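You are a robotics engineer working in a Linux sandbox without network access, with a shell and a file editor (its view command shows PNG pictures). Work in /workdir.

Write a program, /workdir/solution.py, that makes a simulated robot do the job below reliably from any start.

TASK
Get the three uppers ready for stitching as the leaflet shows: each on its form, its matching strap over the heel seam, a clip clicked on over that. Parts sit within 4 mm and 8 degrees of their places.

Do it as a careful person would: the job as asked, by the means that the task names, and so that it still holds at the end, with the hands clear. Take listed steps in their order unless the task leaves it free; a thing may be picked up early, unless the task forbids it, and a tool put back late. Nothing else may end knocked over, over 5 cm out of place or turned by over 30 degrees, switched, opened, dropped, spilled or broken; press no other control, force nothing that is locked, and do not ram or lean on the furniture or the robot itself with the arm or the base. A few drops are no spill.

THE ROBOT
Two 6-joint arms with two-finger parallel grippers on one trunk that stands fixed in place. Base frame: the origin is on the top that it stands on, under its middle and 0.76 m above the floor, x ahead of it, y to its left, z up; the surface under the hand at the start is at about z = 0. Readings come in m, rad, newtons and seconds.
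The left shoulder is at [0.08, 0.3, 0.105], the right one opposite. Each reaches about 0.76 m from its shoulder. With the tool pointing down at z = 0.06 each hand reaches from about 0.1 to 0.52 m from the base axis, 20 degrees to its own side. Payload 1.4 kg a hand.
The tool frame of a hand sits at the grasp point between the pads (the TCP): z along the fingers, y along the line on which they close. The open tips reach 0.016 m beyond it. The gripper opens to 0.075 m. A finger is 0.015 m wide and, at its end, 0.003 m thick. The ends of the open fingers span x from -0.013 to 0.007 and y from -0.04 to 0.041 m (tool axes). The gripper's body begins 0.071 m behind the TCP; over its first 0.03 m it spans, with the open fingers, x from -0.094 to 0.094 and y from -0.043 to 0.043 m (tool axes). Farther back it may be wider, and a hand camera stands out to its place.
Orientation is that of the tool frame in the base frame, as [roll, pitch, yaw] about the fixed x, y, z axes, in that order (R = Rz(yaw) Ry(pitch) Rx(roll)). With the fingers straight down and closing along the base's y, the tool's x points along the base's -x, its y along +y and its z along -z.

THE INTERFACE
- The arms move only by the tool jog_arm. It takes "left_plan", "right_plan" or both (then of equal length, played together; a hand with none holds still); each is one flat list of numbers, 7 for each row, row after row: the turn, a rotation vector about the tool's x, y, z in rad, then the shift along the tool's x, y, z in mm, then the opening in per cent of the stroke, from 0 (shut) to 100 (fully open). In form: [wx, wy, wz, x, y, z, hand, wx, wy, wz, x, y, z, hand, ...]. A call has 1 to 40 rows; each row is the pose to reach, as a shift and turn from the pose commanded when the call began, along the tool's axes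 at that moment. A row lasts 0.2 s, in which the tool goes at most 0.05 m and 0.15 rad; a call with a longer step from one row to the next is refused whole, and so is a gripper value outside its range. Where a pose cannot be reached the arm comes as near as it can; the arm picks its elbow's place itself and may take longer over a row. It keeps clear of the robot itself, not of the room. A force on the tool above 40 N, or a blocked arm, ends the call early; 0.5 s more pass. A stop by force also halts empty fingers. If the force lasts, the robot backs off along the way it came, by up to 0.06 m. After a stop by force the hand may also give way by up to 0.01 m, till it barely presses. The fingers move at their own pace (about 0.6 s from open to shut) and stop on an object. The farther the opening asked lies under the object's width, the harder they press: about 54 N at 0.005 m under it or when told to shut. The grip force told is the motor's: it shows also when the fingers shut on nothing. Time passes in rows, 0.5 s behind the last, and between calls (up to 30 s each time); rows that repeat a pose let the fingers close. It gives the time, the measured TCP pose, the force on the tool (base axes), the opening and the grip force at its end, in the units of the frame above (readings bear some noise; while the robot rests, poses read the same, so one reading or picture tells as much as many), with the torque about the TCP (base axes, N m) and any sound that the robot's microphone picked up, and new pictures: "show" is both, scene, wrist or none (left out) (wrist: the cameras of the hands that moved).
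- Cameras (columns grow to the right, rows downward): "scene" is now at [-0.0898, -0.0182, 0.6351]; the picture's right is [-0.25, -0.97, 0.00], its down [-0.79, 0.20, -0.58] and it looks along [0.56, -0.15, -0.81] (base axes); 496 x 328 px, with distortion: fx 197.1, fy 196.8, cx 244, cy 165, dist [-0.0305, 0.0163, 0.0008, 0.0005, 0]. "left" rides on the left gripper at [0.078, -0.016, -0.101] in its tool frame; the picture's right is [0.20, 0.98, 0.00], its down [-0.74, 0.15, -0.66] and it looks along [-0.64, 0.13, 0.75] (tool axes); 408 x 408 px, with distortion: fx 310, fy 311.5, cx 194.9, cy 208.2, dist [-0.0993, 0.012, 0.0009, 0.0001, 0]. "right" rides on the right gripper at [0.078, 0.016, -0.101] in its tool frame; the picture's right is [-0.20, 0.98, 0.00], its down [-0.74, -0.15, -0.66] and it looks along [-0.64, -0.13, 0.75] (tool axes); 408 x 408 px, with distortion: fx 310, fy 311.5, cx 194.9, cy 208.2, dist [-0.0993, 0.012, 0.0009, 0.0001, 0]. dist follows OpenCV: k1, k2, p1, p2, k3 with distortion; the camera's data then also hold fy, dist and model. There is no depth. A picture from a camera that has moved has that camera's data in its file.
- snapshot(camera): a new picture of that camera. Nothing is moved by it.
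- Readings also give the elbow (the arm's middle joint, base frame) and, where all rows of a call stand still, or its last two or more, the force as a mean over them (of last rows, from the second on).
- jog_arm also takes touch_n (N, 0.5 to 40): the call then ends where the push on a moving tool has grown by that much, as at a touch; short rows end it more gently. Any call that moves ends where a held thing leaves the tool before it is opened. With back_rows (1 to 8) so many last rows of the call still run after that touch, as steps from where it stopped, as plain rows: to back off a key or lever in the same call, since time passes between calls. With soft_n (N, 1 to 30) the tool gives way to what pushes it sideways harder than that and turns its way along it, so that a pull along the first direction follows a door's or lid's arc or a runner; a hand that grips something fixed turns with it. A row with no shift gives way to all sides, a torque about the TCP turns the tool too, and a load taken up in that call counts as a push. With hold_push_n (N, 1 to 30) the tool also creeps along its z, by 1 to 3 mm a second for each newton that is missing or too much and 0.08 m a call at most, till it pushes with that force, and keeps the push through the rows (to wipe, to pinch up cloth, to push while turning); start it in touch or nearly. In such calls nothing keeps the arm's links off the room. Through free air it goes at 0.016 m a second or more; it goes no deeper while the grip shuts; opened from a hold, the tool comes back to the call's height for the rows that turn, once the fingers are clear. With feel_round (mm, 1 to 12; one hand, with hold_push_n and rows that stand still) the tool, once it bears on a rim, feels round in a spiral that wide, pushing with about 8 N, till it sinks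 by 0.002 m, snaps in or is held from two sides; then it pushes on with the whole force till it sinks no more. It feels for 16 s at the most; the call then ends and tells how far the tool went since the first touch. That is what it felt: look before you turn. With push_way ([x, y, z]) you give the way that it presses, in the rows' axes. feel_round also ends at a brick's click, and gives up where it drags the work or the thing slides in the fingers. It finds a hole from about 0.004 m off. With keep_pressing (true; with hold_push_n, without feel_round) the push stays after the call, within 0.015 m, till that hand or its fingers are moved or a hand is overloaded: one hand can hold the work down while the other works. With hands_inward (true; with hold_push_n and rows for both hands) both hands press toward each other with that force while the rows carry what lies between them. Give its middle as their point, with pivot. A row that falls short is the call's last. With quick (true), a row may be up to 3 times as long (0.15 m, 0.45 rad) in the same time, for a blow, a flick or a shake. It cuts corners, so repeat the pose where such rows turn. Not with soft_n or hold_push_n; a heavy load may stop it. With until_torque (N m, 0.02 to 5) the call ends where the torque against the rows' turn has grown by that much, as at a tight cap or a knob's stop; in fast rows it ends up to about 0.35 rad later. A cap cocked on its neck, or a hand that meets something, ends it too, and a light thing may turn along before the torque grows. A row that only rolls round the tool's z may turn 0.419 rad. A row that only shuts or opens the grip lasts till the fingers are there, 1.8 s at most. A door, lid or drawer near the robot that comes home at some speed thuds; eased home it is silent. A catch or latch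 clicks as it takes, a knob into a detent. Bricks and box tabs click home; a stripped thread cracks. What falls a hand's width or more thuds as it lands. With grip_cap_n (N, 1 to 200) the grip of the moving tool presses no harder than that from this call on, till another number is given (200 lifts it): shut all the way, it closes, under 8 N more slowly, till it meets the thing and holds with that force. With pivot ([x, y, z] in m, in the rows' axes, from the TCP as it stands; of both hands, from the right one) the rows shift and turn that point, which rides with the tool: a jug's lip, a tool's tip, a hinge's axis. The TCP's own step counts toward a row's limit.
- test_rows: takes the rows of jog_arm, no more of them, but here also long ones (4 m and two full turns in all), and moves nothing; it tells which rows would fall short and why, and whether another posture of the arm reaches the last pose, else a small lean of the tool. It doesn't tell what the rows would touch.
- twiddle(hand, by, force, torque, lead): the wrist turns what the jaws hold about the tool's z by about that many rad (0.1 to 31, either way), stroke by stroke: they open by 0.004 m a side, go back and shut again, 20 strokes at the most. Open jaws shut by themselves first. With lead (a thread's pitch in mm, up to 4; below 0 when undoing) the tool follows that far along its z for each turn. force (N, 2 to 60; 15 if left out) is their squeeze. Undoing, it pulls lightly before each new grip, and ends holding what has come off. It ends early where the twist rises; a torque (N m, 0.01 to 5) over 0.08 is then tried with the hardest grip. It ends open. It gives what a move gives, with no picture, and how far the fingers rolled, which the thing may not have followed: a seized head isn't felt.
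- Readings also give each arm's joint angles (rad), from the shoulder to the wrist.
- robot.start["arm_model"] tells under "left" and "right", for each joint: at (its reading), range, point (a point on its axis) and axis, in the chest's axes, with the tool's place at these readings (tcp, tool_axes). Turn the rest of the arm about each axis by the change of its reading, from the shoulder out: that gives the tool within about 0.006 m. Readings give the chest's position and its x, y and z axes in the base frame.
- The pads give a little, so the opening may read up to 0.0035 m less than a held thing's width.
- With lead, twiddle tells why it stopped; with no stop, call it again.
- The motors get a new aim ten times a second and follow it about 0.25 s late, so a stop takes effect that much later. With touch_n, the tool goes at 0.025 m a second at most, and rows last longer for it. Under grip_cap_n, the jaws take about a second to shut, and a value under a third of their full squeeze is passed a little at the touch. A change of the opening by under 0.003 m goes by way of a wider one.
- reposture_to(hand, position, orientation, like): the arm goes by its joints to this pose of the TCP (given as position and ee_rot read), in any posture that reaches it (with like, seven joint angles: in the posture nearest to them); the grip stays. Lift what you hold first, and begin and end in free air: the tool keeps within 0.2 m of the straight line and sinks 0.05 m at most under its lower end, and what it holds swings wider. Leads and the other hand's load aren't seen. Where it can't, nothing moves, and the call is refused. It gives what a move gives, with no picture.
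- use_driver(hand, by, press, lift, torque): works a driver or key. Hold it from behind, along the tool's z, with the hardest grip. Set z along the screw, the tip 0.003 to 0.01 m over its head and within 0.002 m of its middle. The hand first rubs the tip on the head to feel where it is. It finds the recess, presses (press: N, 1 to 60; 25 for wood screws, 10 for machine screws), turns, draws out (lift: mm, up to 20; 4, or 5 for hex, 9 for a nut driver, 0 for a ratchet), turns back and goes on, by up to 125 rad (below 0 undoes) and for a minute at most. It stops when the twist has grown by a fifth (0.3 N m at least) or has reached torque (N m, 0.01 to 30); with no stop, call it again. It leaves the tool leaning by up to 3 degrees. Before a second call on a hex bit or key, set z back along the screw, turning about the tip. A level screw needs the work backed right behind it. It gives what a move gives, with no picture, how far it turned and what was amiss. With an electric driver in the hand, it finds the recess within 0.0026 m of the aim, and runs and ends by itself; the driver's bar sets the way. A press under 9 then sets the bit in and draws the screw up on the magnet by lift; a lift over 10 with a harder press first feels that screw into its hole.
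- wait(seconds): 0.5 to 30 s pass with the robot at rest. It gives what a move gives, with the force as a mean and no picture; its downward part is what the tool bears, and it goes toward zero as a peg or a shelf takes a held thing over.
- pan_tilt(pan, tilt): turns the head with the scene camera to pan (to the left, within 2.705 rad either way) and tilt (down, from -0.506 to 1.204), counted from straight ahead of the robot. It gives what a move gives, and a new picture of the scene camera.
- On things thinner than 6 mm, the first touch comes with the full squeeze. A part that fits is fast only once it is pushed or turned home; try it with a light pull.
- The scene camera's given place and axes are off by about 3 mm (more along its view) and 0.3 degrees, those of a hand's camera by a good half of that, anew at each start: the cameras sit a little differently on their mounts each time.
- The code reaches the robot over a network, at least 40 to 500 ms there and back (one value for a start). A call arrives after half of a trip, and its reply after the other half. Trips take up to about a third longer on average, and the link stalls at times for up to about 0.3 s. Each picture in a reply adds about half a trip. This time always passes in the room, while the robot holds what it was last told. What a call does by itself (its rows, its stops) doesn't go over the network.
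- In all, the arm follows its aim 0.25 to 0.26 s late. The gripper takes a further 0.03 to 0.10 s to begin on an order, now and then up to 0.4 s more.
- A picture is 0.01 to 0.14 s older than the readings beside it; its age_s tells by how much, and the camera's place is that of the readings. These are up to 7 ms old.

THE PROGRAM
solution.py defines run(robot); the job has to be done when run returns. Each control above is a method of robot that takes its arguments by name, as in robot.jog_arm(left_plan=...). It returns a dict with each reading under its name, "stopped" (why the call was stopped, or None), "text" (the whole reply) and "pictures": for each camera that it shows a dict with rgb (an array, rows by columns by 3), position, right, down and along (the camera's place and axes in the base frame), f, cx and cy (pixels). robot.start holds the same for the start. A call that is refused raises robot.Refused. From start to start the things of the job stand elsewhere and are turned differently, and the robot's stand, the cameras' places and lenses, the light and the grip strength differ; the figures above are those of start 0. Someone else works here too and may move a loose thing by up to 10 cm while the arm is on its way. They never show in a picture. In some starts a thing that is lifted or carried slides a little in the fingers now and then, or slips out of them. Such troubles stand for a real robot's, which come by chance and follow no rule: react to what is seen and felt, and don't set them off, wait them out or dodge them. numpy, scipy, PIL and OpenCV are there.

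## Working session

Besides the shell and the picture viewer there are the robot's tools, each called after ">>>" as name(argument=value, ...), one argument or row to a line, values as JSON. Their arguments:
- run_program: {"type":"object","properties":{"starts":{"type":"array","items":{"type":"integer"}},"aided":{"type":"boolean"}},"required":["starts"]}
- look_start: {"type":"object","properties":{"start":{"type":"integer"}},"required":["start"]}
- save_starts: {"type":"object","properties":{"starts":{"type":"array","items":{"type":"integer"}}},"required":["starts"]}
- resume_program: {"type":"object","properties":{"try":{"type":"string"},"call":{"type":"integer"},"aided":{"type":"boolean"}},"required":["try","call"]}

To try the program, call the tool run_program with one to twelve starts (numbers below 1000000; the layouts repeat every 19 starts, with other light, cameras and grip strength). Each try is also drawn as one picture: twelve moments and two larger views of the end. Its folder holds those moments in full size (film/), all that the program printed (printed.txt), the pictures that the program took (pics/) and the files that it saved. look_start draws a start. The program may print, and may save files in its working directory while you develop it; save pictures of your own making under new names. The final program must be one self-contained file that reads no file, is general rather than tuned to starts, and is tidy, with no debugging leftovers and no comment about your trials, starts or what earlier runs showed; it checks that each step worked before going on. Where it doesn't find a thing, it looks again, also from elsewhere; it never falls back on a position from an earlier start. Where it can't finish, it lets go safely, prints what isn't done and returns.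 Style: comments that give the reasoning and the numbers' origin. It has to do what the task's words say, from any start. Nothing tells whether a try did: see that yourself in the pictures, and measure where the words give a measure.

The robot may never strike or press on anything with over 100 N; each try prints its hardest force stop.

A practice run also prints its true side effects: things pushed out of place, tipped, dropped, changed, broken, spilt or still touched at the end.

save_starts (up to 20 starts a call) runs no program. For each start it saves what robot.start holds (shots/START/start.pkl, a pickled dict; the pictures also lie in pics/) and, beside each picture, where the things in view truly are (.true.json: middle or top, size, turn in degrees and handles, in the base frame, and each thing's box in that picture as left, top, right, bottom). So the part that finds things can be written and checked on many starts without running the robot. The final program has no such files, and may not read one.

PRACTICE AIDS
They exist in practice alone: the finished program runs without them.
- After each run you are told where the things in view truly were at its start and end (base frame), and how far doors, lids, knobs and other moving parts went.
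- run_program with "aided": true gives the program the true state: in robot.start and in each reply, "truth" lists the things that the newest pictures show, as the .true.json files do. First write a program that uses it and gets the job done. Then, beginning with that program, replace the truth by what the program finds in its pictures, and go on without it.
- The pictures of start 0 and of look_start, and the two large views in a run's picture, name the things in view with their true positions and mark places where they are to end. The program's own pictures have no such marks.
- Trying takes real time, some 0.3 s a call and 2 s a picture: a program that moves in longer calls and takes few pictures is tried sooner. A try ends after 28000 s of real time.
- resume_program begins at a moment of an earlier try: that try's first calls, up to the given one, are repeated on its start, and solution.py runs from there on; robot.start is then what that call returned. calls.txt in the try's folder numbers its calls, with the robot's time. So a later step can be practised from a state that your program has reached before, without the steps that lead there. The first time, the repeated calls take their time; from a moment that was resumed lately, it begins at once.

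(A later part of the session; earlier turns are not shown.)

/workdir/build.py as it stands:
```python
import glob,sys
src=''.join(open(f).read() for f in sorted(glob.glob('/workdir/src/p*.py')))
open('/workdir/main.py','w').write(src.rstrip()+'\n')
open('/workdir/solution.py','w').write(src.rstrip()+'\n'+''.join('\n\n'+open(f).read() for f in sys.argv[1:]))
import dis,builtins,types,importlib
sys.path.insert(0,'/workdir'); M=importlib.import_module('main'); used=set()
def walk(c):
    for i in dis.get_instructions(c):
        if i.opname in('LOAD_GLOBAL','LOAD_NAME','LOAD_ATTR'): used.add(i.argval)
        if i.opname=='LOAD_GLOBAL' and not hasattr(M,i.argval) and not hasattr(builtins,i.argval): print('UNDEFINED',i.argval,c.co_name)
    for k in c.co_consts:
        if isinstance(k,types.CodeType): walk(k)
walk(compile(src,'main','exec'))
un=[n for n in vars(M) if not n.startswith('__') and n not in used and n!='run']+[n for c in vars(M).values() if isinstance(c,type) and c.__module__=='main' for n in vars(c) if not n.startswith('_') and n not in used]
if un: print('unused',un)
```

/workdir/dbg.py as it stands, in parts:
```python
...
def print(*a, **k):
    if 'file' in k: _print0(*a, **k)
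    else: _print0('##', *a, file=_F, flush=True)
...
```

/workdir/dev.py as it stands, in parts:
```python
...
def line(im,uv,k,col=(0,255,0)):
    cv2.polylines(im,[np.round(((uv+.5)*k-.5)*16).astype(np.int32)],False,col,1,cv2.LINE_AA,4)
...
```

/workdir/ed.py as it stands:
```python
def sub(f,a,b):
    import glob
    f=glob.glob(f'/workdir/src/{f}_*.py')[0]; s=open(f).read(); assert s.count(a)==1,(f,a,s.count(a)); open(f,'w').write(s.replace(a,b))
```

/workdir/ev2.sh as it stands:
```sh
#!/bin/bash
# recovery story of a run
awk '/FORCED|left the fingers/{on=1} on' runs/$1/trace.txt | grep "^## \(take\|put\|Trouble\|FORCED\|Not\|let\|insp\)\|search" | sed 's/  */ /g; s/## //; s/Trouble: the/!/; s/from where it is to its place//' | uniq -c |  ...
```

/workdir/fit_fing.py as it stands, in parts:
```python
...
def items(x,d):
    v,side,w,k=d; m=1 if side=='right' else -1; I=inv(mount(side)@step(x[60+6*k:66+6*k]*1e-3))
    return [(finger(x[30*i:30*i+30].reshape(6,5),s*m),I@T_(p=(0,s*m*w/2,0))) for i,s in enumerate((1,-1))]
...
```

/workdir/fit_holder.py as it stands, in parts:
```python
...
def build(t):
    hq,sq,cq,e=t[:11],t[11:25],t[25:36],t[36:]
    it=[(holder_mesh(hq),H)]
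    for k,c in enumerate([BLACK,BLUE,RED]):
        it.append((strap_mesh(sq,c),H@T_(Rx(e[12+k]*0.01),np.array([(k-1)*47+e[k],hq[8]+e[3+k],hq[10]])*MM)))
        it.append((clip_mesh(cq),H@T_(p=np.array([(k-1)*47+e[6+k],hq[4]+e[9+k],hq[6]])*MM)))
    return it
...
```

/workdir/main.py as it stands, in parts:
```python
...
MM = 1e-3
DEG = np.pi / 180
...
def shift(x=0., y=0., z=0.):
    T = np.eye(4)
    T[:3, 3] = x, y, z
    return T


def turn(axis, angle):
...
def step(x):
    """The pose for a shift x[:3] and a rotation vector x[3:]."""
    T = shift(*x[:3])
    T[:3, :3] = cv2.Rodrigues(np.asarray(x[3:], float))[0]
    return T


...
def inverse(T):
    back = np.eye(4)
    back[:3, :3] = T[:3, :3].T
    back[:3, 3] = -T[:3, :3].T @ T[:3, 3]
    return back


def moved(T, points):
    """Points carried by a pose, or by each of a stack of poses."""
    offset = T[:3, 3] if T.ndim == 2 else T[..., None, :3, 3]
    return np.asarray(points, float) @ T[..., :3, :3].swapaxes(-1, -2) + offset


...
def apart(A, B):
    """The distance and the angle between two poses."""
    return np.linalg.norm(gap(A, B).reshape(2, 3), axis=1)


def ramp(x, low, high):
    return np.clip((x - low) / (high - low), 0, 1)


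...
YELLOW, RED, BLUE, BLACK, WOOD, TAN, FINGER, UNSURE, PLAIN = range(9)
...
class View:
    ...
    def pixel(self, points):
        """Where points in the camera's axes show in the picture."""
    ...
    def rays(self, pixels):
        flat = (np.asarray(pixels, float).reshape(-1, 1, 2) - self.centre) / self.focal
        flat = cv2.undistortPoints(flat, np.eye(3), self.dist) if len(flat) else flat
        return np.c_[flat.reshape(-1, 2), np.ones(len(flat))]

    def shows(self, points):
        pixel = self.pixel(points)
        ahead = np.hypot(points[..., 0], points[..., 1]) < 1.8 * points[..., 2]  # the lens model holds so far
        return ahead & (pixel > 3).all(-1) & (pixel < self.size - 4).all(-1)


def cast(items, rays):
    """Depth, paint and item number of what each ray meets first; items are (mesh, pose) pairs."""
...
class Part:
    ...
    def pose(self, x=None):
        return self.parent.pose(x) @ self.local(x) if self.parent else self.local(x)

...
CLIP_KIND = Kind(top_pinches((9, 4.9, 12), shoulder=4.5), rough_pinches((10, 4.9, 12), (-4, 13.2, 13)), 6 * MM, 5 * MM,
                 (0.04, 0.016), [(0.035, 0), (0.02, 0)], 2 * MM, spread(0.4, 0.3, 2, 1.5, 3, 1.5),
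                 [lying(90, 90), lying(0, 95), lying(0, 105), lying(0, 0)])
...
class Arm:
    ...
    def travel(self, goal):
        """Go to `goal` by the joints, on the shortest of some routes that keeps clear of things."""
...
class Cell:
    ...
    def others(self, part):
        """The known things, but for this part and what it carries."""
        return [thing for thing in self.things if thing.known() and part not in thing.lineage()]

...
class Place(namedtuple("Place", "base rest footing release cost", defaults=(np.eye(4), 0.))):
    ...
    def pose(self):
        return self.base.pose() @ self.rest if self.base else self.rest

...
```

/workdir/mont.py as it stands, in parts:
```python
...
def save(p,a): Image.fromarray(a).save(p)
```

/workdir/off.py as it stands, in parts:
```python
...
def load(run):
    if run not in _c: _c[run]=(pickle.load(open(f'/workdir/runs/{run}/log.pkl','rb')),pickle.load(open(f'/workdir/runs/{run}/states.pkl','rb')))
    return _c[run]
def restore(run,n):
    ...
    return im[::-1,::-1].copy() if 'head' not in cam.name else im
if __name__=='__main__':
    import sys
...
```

```bash
cd /workdir
cat > fall.py <<'EOF'
"""The dataset of fallen parts."""
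from off import *
import glob
def samples():
    out=[]
    for f in sorted(glob.glob('/workdir/runs/0[12][09]_start*/samples.pkl')):
        S=pickle.load(open(f,'rb'))
        for k,s in enumerate(S): out.append(dict(s,run=f.split('/')[3],before=[np.array(t['truth']['centre']) for t in S[:k] if t['truth']]))
    return out
def cut(view,cam,point,half=55,k=2,T=None,part=None):
    im=cv2.resize((255*(view.rgb/255)**0.75).astype(np.uint8),None,fx=k,fy=k,interpolation=cv2.INTER_CUBIC); back=inverse(cam.pose())
    if T is not None:
        P=moved(back@T,part.mesh.points); f=np.linalg.det(P[part.mesh.faces])<0; a,b=part.mesh.sides.T
        for e in part.mesh.edges[f[a]!=f[b]]:
            u=np.round(((view.pixel(P[e])+.5)*k-.5)*16).astype(int); cv2.line(im,tuple(u[0]),tuple(u[1]),(0,255,0),1,cv2.LINE_AA,4)
    c=np.clip(view.pixel(moved(back,point)),half,view.size-half).astype(int)
    return im[(c[1]-half)*k:(c[1]+half)*k,(c[0]-half)*k:(c[0]+half)*k][::-1,::-1].copy()
def sheet(ims,c,name='a'):
    ims=list(ims)+[ims[0]*0]*(-len(ims)%c)
    Image.fromarray(np.vstack([np.hstack(ims[i:i+c]) for i in range(0,len(ims),c)])).save(f'/workdir/v/{name}.png')
if __name__=='__main__':
    ims=[]
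    for n,s in enumerate(samples()):
        t=s['truth']; cell,view,cam,_=restore(s['run'],s['views'][min(1,len(s['views'])-1)])
        im=cv2.resize(cut(view,cam,np.array(t['centre']) if t else s['aim'],60),(160,160),interpolation=cv2.INTER_AREA)
        cv2.putText(im,f"{n} v{len(s['views'])} "+(f"t{t['tilt']} {np.linalg.norm((t['centre']-s['drop'])[:2])*1e3:.0f}" if t else 'none'),(2,12),0,.45,(255,255,0),1); ims.append(im)
    sheet(ims,10)
EOF
python3 fall.py
```

```text
(no output)
```

View /workdir/v/a.png

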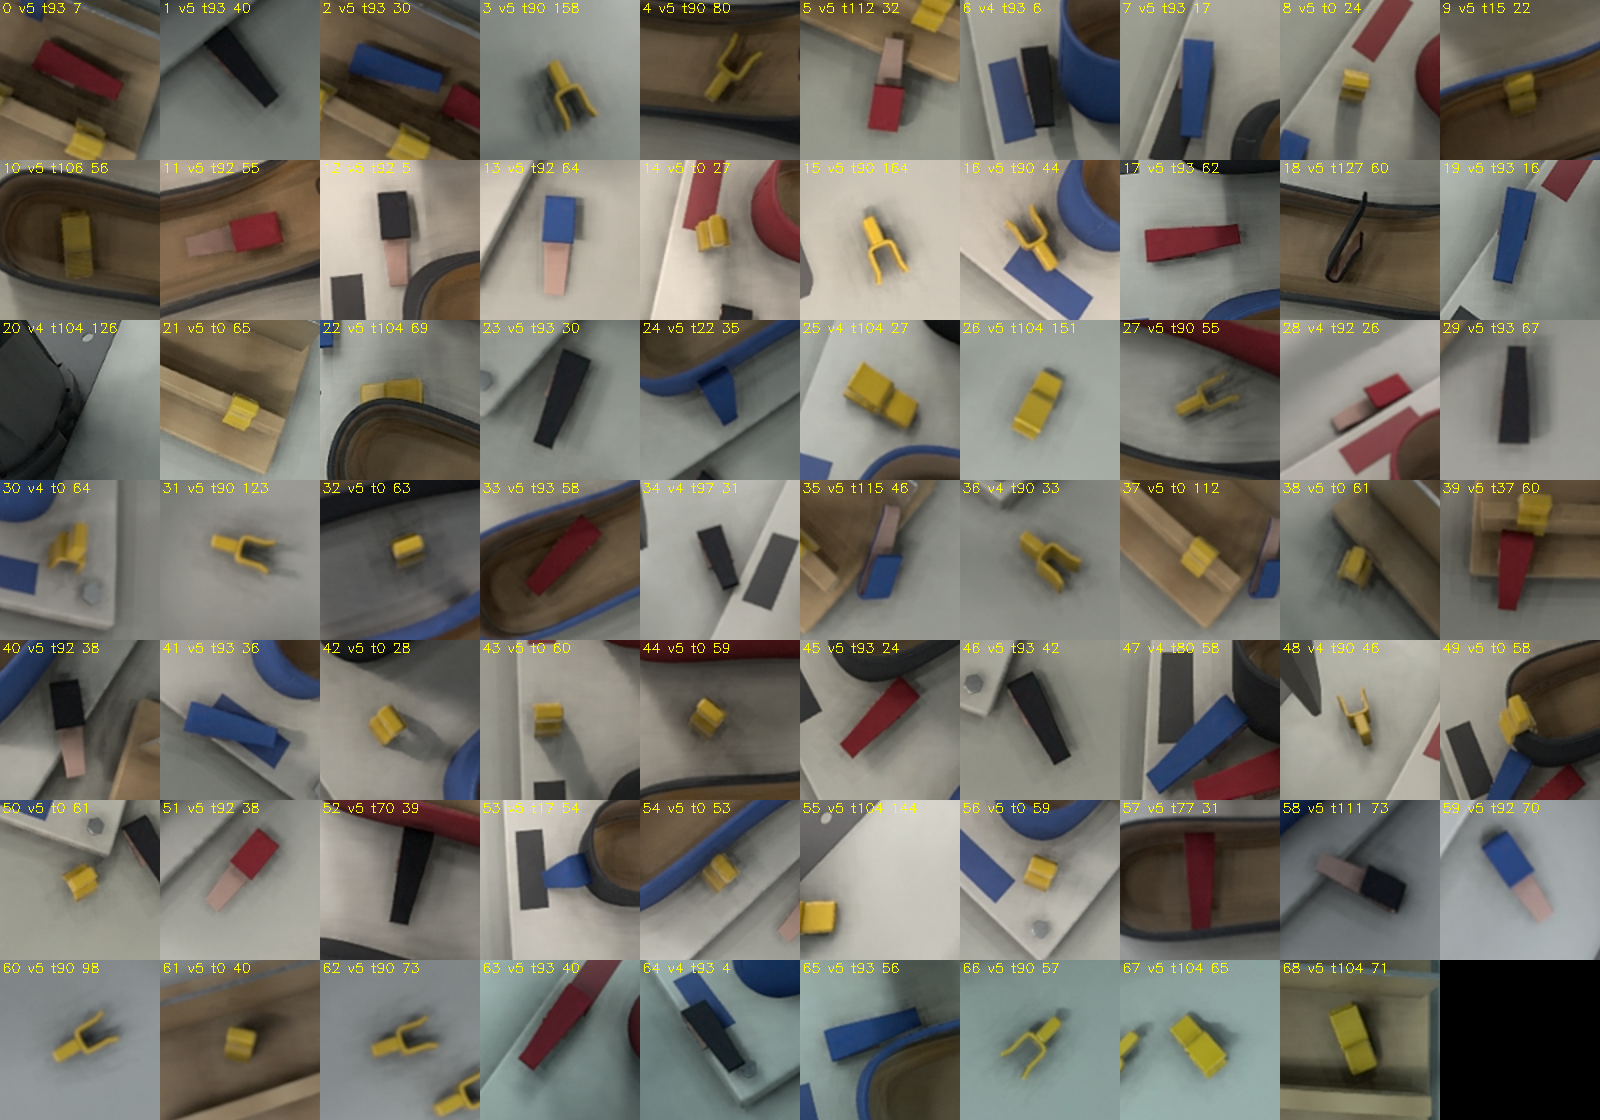

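```bash
cd /workdir && cat > mv.py <<'EOF'
from fall import *
import time
def expected(cell, view, camera, parts):
    grid = np.stack(np.meshgrid(*[np.arange(1, size, 3) for size in view.size]), -1)
    back = inverse(camera.pose())
    depth, paint, _ = cast([(part.mesh, back @ part.pose()) for part in parts], view.rays(grid))
    return [cv2.resize(m.reshape(grid.shape[:2]).astype(np.float32), tuple(view.size), interpolation=cv2.INTER_NEAREST) for m in (depth, paint)]
def prep(s):
    out=[]
    for n in s['views']:
        cell,view,cam,(part,)=restore(s['run'],n)
        depth,paint=expected(cell,view,cam,cell.others(part)+cam.blinds+[cell.shade])
        out.append(dict(rgb=view.rgb.astype(np.uint8),depth=depth.astype(np.float16),paint=paint.astype(np.uint8),eye=cam.pose()))
    return out
if __name__=='__main__':
    t=time.time(); s=samples()[11]; P=prep(s); print(time.time()-t)
    # colours of tan, wood and lining
    for n in (11,12,13,28,35,40,51,58,59,5):
        s=samples()[n]; cell,view,cam,(part,)=restore(s['run'],s['views'][1]); t=s['truth']
        image = cv2.GaussianBlur(view.rgb, (0, 0), 0.6); some = image[::3, ::3].reshape(-1, 3) + 1
        grey = (some.mean(1) > np.median(some.mean(1))) & (some.max(1) < 1.45 * some.min(1)); image /= np.median(some[grey], 0)
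        r, g, b = np.moveaxis(np.log(image + 0.06), 2, 0); depth,paint=expected(cell,view,cam,cell.others(part)+cam.blinds)
        c=np.array(t['centre']); d=turn(Z,t['yaw']*DEG)[:3,1]; o=[]
        for w in (-1,1):
            u,v=view.pixel(moved(inverse(cam.pose()),c+w*0.012*d-[0,0,.003])).round().astype(int); o+=[np.array([(r-g)[v,u],(g-b)[v,u],g[v,u]]).round(2)]
        for p in (WOOD,UNSURE):
            m=cv2.erode((paint==p).astype(np.uint8),np.ones((7,7)))>0
            if m.sum()>50: o+=['W' if p==WOOD else 'U',np.median(np.stack([r-g,g-b,g],-1)[m],0).round(2)]
        np.set_printoptions(precision=2); print(n,*o)
EOF
python3 mv.py
```

```text
2.345944881439209
11 [ 1.17 -0.18 -1.48] [ 0.22  0.06 -0.53] W [ 0.21  0.26 -0.65] U [ 0.22  0.2  -1.15]
12 [ 0.   -0.13 -1.44] [ 0.22  0.04 -0.25] W [ 0.26  0.32 -0.86] U [ 0.26  0.22 -1.15]
13 [-0.44 -0.7  -0.83] [ 0.22  0.02 -0.09] W [ 0.23  0.28 -0.47] U [ 0.21  0.26 -0.37]
28 [ 1.22 -0.21 -1.46] [ 0.09  0.02 -0.07] W [ 0.19  0.28 -1.09] U [ 0.25  0.22 -1.23]
35 [-0.48 -0.71 -0.99] [ 0.16 -0.13 -0.58] W [ 0.24  0.29 -0.56] U [ 0.21  0.27 -0.53]
40 [ 0.   -0.11 -2.02] [ 0.22  0.05 -0.36] W [ 0.24  0.29 -0.51] U [ 0.29  0.25 -0.87]
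51 [ 1.26 -0.26 -1.57] [ 0.23  0.05 -0.13] W [ 0.23  0.29 -0.62] U [ 0.28  0.24 -1.14]
58 [-0.1  -0.25 -1.96] [ 0.21  0.05 -0.46] W [ 0.26  0.31 -0.8 ] U [ 0.3   0.23 -1.12]
59 [-0.48 -0.69 -0.93] [ 0.23  0.03 -0.09]
5 [ 1.28 -0.25 -1.4 ] [ 0.21  0.07 -0.37] W [ 0.25  0.32 -0.85] U [ 0.21  0.31 -0.81]
```

```bash
cd /workdir && python3 - <<'EOF'
from ed import sub
sub('p3','''        self.maps = np.stack([yellow, red, blue, dark * (1 - 0.7 * warm), warm * (1 - red) * (1 - yellow),
                              ramp(r - g, 0.07, 0.18) * (1 - red) * (1 - yellow), dark * (1 - warm)]).astype(np.float32)
''','''        tan = ramp(r - g, 0.07, 0.18) * (1 - red) * ramp(b - g, -0.2, -0.1)  # and yellower than a strap's inner face
        self.maps = np.stack([yellow, red, blue, dark * (1 - 0.7 * warm), warm * (1 - red) * (1 - yellow),
                              tan, dark * (1 - warm)]).astype(np.float32)
''')
EOF
python3 build.py
cat > prepall.py <<'EOF'
from mv import *
from multiprocessing import Pool
import os
def f(n):
    s=samples()[n]; np.savez_compressed(f'/workdir/cache/s{n}.npz',**{f'{k}{i}':v for i,p in enumerate(prep(s)) for k,v in p.items() if k!='rgb'})
if __name__=='__main__':
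    os.makedirs('cache',exist_ok=True)
    with Pool(2) as p: p.map(f,range(len(samples())))
EOF
export OMP_NUM_THREADS=1 OPENBLAS_NUM_THREADS=1; time python3 prepall.py
cat > mv2.py <<'EOF'
from mv import *
import sys,itertools
from multiprocessing import Pool
class Sight:
    def __init__(self, view, eye, part, depth, paint):
        self.view, self.back, self.part, self.depth = view, inverse(eye), part, cv2.erode(depth, np.ones((3, 3)))
        blind = cv2.dilate((paint == FINGER).astype(np.uint8), np.ones((5, 5)))
        alike = cv2.dilate((paint == part.paint).astype(np.uint8), np.ones((5, 5)))
        own = ramp(view.maps[part.paint], 0.4, 0.7)
        self.votes = {part.paint: np.minimum(2 * own - 1, 1 - alike) * (1 - blind), TAN: (2 * ramp(view.maps[TAN], .4, .7) - 1) * (1 - blind)}
    def sample(self, points, paint):
        u, v = np.moveaxis(np.clip(self.view.pixel(points) + 0.5, 0, self.view.size - 1).astype(int), -1, 0)
        votes = self.votes[paint][v, u] * self.view.shows(points)
        return np.where(self.depth[v, u] < points[..., 2] - 0.012, np.maximum(votes, 0), votes)
    def support(self, centre, attitudes, shifts, pitch):
        """mm² by attitude and shift"""
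        mesh = self.part.mesh; mid = shift(*-(mesh.points.min(0) + mesh.points.max(0)) / 2)
        here = moved(self.back, centre); R = np.linalg.norm(moved(mid, mesh.points), axis=1).max() + pitch
        across = np.linalg.svd(here[None])[2][1:]
        a = np.arange(-R, R, pitch); grid = np.stack(np.meshgrid(a, a), -1).reshape(-1, 2); grid = grid[np.hypot(*grid.T) < R] @ across + here
        paints = np.array([cast([(mesh, self.back @ shift(*centre) @ T @ mid)], grid / grid[:, 2:])[1] for T in attitudes])
        points = grid + (shifts @ self.back[:3, :3].T)[:, None]
        return sum((paints == p).astype(np.float32) @ self.sample(points, p).astype(np.float32).T for p in np.unique(mesh.paint)) * (pitch / MM) ** 2
def cube(reach, pitch):
    a = np.arange(-reach, reach + pitch / 2, pitch); return np.stack(np.meshgrid(a, a, a), -1).reshape(-1, 3)
ATT = [turn(Z, yaw * DEG) @ turn(Y, tip * DEG) @ turn(Z, roll * DEG) for yaw in range(0, 360, 15) for tip in (0, 25, 50, 70, 90, 110, 135, 160) for roll in range(0, 360 if tip else 1, 45)]
TW = [step(np.r_[0, 0, 0, w]) for w in cube(1, 1)]
def solve(sights, part, spot, floor):
    mesh = part.mesh; mid = shift(*-(mesh.points.min(0) + mesh.points.max(0)) / 2)
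    pts = spot + cube(0.03, 0.003)
    blur = sum(s.sample(moved(s.back, pts), part.paint) for s in sights).reshape(21, 21, 21)
    from scipy.ndimage import gaussian_filter
    centre = pts[gaussian_filter(np.maximum(blur, 0), 1.5).argmax()]
    def rate(centre, att, shifts, pitch):
        sc = sum(s.support(centre, att, shifts, pitch) for s in sights) / len(sights)
        return sc
    shifts = cube(0.015, 0.003); sc = rate(centre, ATT, shifts, 1.5 * MM); out = []
    order = np.argsort(-sc.max(1)); picks = []
    for k in order:
        if all(apart(ATT[k], ATT[j])[1] > 35 * DEG for j in picks): picks.append(k)
        if len(picks) == 6: break
    for k in picks:
        A, c = ATT[k], centre + shifts[sc[k].argmax()]
        for ang, pitch in [(10, 1.2 * MM), (7, 0.9 * MM), (4, 0.6 * MM)]:
            att = [A @ step(np.r_[0, 0, 0, w * [1, 1, 2] * ang * DEG * .7]) for w in cube(1, 1)]; sh = cube(2 * pitch, pitch)
            s2 = rate(c, att, sh, MM); i, j = np.unravel_index(s2.argmax(), s2.shape); A, c = att[i], c + sh[j]
        out.append((float(s2.max()), shift(*c) @ A @ mid))
    return sorted(out, key=lambda o: -o[0])
def load_s(n):
    s=samples()[n]; z=np.load(f'cache/s{n}.npz'); sights=[]
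    for i,k in enumerate(s['views']):
        cell,view,cam,(part,)=restore(s['run'],k); sights.append(Sight(view,z[f'eye{i}'],part,z[f'depth{i}'].astype(np.float32),z[f'paint{i}'])); sights[-1].cam=cam
    return s,cell,part,sights
def one(n):
    s,cell,part,sights=load_s(n); t=s['truth']; t0=time.time()
    out=solve(sights[1:],part,np.array(s['aim']),None); mid=(part.mesh.points.min(0)+part.mesh.points.max(0))/2
    T=out[0][1]; e=(moved(T,mid)-t['centre'])*1e3; tilt=np.arccos(T[2,2])/DEG
    nxt=next(((v,apart(T,U)[1]/DEG) for v,U in out if min(apart(T@turn(Z,w),U)[1] for w in ((0,np.pi) if part.kind is CLIP_KIND else (0,)))>30*DEG),(0,0))
    bad=np.linalg.norm(e)>4 or abs(tilt-t['tilt'])>12
    return n,out,f"{n} {part.name[:4]} {out[0][0]:.0f} next {nxt[0]:.0f}@{nxt[1]:.0f} e {e} tilt {tilt:.0f}/{t['tilt']} {time.time()-t0:.0f}s"+(' BAD' if bad else '')
if __name__=='__main__':
    ns=[int(a) for a in sys.argv[1:]] or range(len(samples()))
    with Pool(2) as p: R=p.map(one,ns,1)
    pickle.dump(R,open('cache/res.pkl','wb'))
    for r in R: print(r[2])
EOF
time python3 mv2.py
```

```text
unused ['poses', 'shifts']
0 red  400 next 330@178 e [ 3.4  0.2 -0.7] tilt 96/93 19s
1 blac 531 next 364@177 e [ 5.   3.1 -1.4] tilt 93/93 17s BAD
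2 blue 374 next 271@174 e [ 3.6  2.  -0.9] tilt 95/93 17s BAD
3 clip 169 next 126@35 e [ 5.5  4.6 -2. ] tilt 86/90 7s BAD
4 clip 305 next 0@0 e [4.3 4.  0.5] tilt 92/90 7s BAD
5 red  454 next 339@31 e [-2.7 -6.6 -0.9] tilt 113/112 16s BAD
6 blac 483 next 391@173 e [-0.2 -5.4 -1. ] tilt 90/93 11s BAD
7 blue 465 next 345@180 e [-0.1 -4.6 -0.6] tilt 92/93 16s BAD
8 clip 158 next 116@177 e [ 0.5 -2.  -1.9] tilt 4/0 7s
9 clip 161 next 149@175 e [-1.  -5.3 -0.3] tilt 13/15 7s BAD
10 clip 325 next 294@164 e [-0.6 -2.6 -1. ] tilt 110/106 8s
11 red  493 next 338@40 e [-1.7  1.   0.6] tilt 90/92 19s
12 blac 436 next 302@38 e [-1.3  0.4 -0.7] tilt 93/92 18s
13 blue 465 next 0@0 e [-1.6 -0.2 -1.9] tilt 93/92 18s
14 clip 140 next 0@0 e [-1.7  1.4 -0.2] tilt 3/0 7s
15 clip 132 next 0@0 e [-3.7  0.1 -1.2] tilt 93/90 8s
16 clip 156 next 126@153 e [-1.   1.4  0.6] tilt 95/90 8s
17 red  525 next 379@173 e [-3.1 -0.6 -0. ] tilt 92/93 19s
18 blac 167 next 71@178 e [-3.2 -0.3  1.1] tilt 125/127 18s
19 blue 441 next 323@33 e [-3.1  0.5 -0.7] tilt 92/93 19s
20 clip -46 next -46@165 e [ 66.1  49.3 -43.4] tilt 66/104 7s BAD
21 clip -16 next -16@173 e [-5.7 -3.  -2.1] tilt 3/0 8s BAD
22 clip 200 next 183@128 e [-3.3  0.1  0.5] tilt 105/104 9s
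23 blac 506 next 410@30 e [ 0.4 -0.1 -1.9] tilt 95/93 19s
24 blue 146 next 140@170 e [  6.4  -1.9 -42.8] tilt 30/22 20s BAD
25 clip 355 next 306@176 e [1.2 0.6 0. ] tilt 106/104 7s
26 clip 368 next 335@180 e [-2.1 -0.9 -2.2] tilt 108/104 9s
27 clip 159 next 0@0 e [4.6 1.  0.2] tilt 93/90 9s BAD
28 red  485 next 252@170 e [ 6.1  3.9 -0.8] tilt 90/92 14s BAD
29 blac 469 next 319@178 e [ 3.8  1.5 -1.8] tilt 94/93 19s BAD
30 clip 10 next 5@91 e [-12.9   8.6 -36. ] tilt 77/0 8s BAD
31 clip 199 next 153@178 e [ 6.   1.  -1.1] tilt 90/90 8s BAD
32 clip 131 next 0@0 e [ 5.4  3.9 -1.3] tilt 5/0 8s BAD
33 red  471 next 395@177 e [ 2.  -0.3  0.8] tilt 93/93 18s
34 blac 443 next 326@33 e [ 1.4 -0.5 -1.8] tilt 95/97 13s
35 blue 261 next 161@45 e [ 3.6 -1.8 -0.1] tilt 120/115 18s BAD
36 clip 223 next 174@141 e [ 3.  -1.8 -0.8] tilt 90/90 7s
37 clip -7 next -7@175 e [ 3.1 -1.8 -2.4] tilt 0/0 9s BAD
38 clip 152 next 123@102 e [ 4.2 -1.1 -1.9] tilt 0/0 10s BAD
39 red  371 next 255@173 e [-6.2  1.  -1.5] tilt 34/37 19s BAD
40 blac 510 next 347@43 e [-5.3  1.6 -1.9] tilt 93/92 20s BAD
41 blue 143 next 143@180 e [ -7.9  10.4 -19. ] tilt 27/93 19s BAD
42 clip 172 next 0@0 e [-4.9  0.7 -2.3] tilt 0/0 8s BAD
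43 clip 182 next 138@178 e [-5.   1.  -2.3] tilt 0/0 9s BAD
44 clip 133 next 0@0 e [-4.2  1.3 -0.8] tilt 0/0 8s BAD
45 red  389 next 259@173 e [ 0.8  1.  -0.6] tilt 95/93 20s
46 blac 533 next 358@173 e [ 0.3 -0.8 -0.6] tilt 94/93 20s
47 blue 204 next 201@117 e [  4.7   3.5 -19.9] tilt 63/80 13s BAD
48 clip 39 next -11@126 e [ -4.4 -15.5 -30.3] tilt 109/90 7s BAD
49 clip 223 next 0@0 e [-0.3 -0.1 -0.9] tilt 0/0 8s
50 clip 189 next 144@177 e [-0.1 -1.6 -1.9] tilt 3/0 9s
51 red  500 next 220@179 e [ 4.3  2.1 -1.9] tilt 91/92 19s BAD
52 blac 457 next 312@175 e [ 5.3  2.8 -2.1] tilt 73/70 19s BAD
53 blue 224 next 136@178 e [ 4.8  2.1 -0.3] tilt 15/17 18s BAD
54 clip 83 next 62@174 e [ 4.6  2.  -3.3] tilt 3/0 8s BAD
55 clip -126 next -132@178 e [ 64.4 109.  -49.8] tilt 10/104 9s BAD
56 clip 135 next 0@0 e [ 4.6  1.6 -2. ] tilt 3/0 9s BAD
57 red  441 next 333@175 e [ 0.5 -0.8 -0.3] tilt 75/77 18s
58 blac 499 next 218@132 e [ 0.9 -1.7 -2.1] tilt 110/111 18s
59 blue 360 next 186@125 e [-0.5 -1.1 -5. ] tilt 93/92 19s BAD
60 clip 142 next 105@31 e [-1.2 -3.3  0.1] tilt 90/90 9s
61 clip 178 next 0@0 e [-1.  -1.8 -0.1] tilt 0/0 8s
62 clip 182 next 0@0 e [-1.2 -1.8  0.6] tilt 90/90 11s
63 red  356 next 241@171 e [-4.6  4.3 -0.3] tilt 97/93 20s BAD
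64 blac 493 next 351@46 e [-1.8  2.3 -2.1] tilt 95/93 16s
65 blue 337 next 252@33 e [-1.4  3.4  0.1] tilt 95/93 19s
66 clip 154 next 101@34 e [-2.4  1.1 -1.8] tilt 87/90 9s
67 clip 406 next 358@172 e [-2.2 -0.3 -3.3] tilt 106/104 8s
68 clip 328 next 309@179 e [-1.3  1.4 -3. ] tilt 103/104 8s
real	1m3.944s
user	1m37.727s
sys	0m23.704s

real	7m39.939s
user	13m59.778s
sys	1m5.760s
```

```bash
cd /workdir && cat > mvshow.py <<'EOF'
from mv2 import *
R={r[0]:r[1] for r in pickle.load(open('cache/res.pkl','rb'))}; ims=[]
for n in map(int,sys.argv[1:]):
    s,cell,part,sights=load_s(n); row=[]
    for g in sights[1:]:
        im=cut(g.view,g.cam,np.array(s['truth']['centre']),50,2,R[n][0][1],part); cv2.putText(im,str(n),(2,12),0,.45,(255,255,0),1)
        c=np.clip(g.view.pixel(moved(g.back,s['truth']['centre'])),50,358).astype(int); v=g.votes[part.paint][c[1]-50:c[1]+50,c[0]-50:c[0]+50][::-1,::-1]
        row+=[im,np.repeat(cv2.resize((v*127+128).astype(np.uint8),(200,200))[...,None],3,2)]
    ims+=row+[row[0]*0]*(8-len(row))
sheet(ims,8)
EOF
python3 mvshow.py 24 30 41 47 48 54
```

```text
(no output)
```

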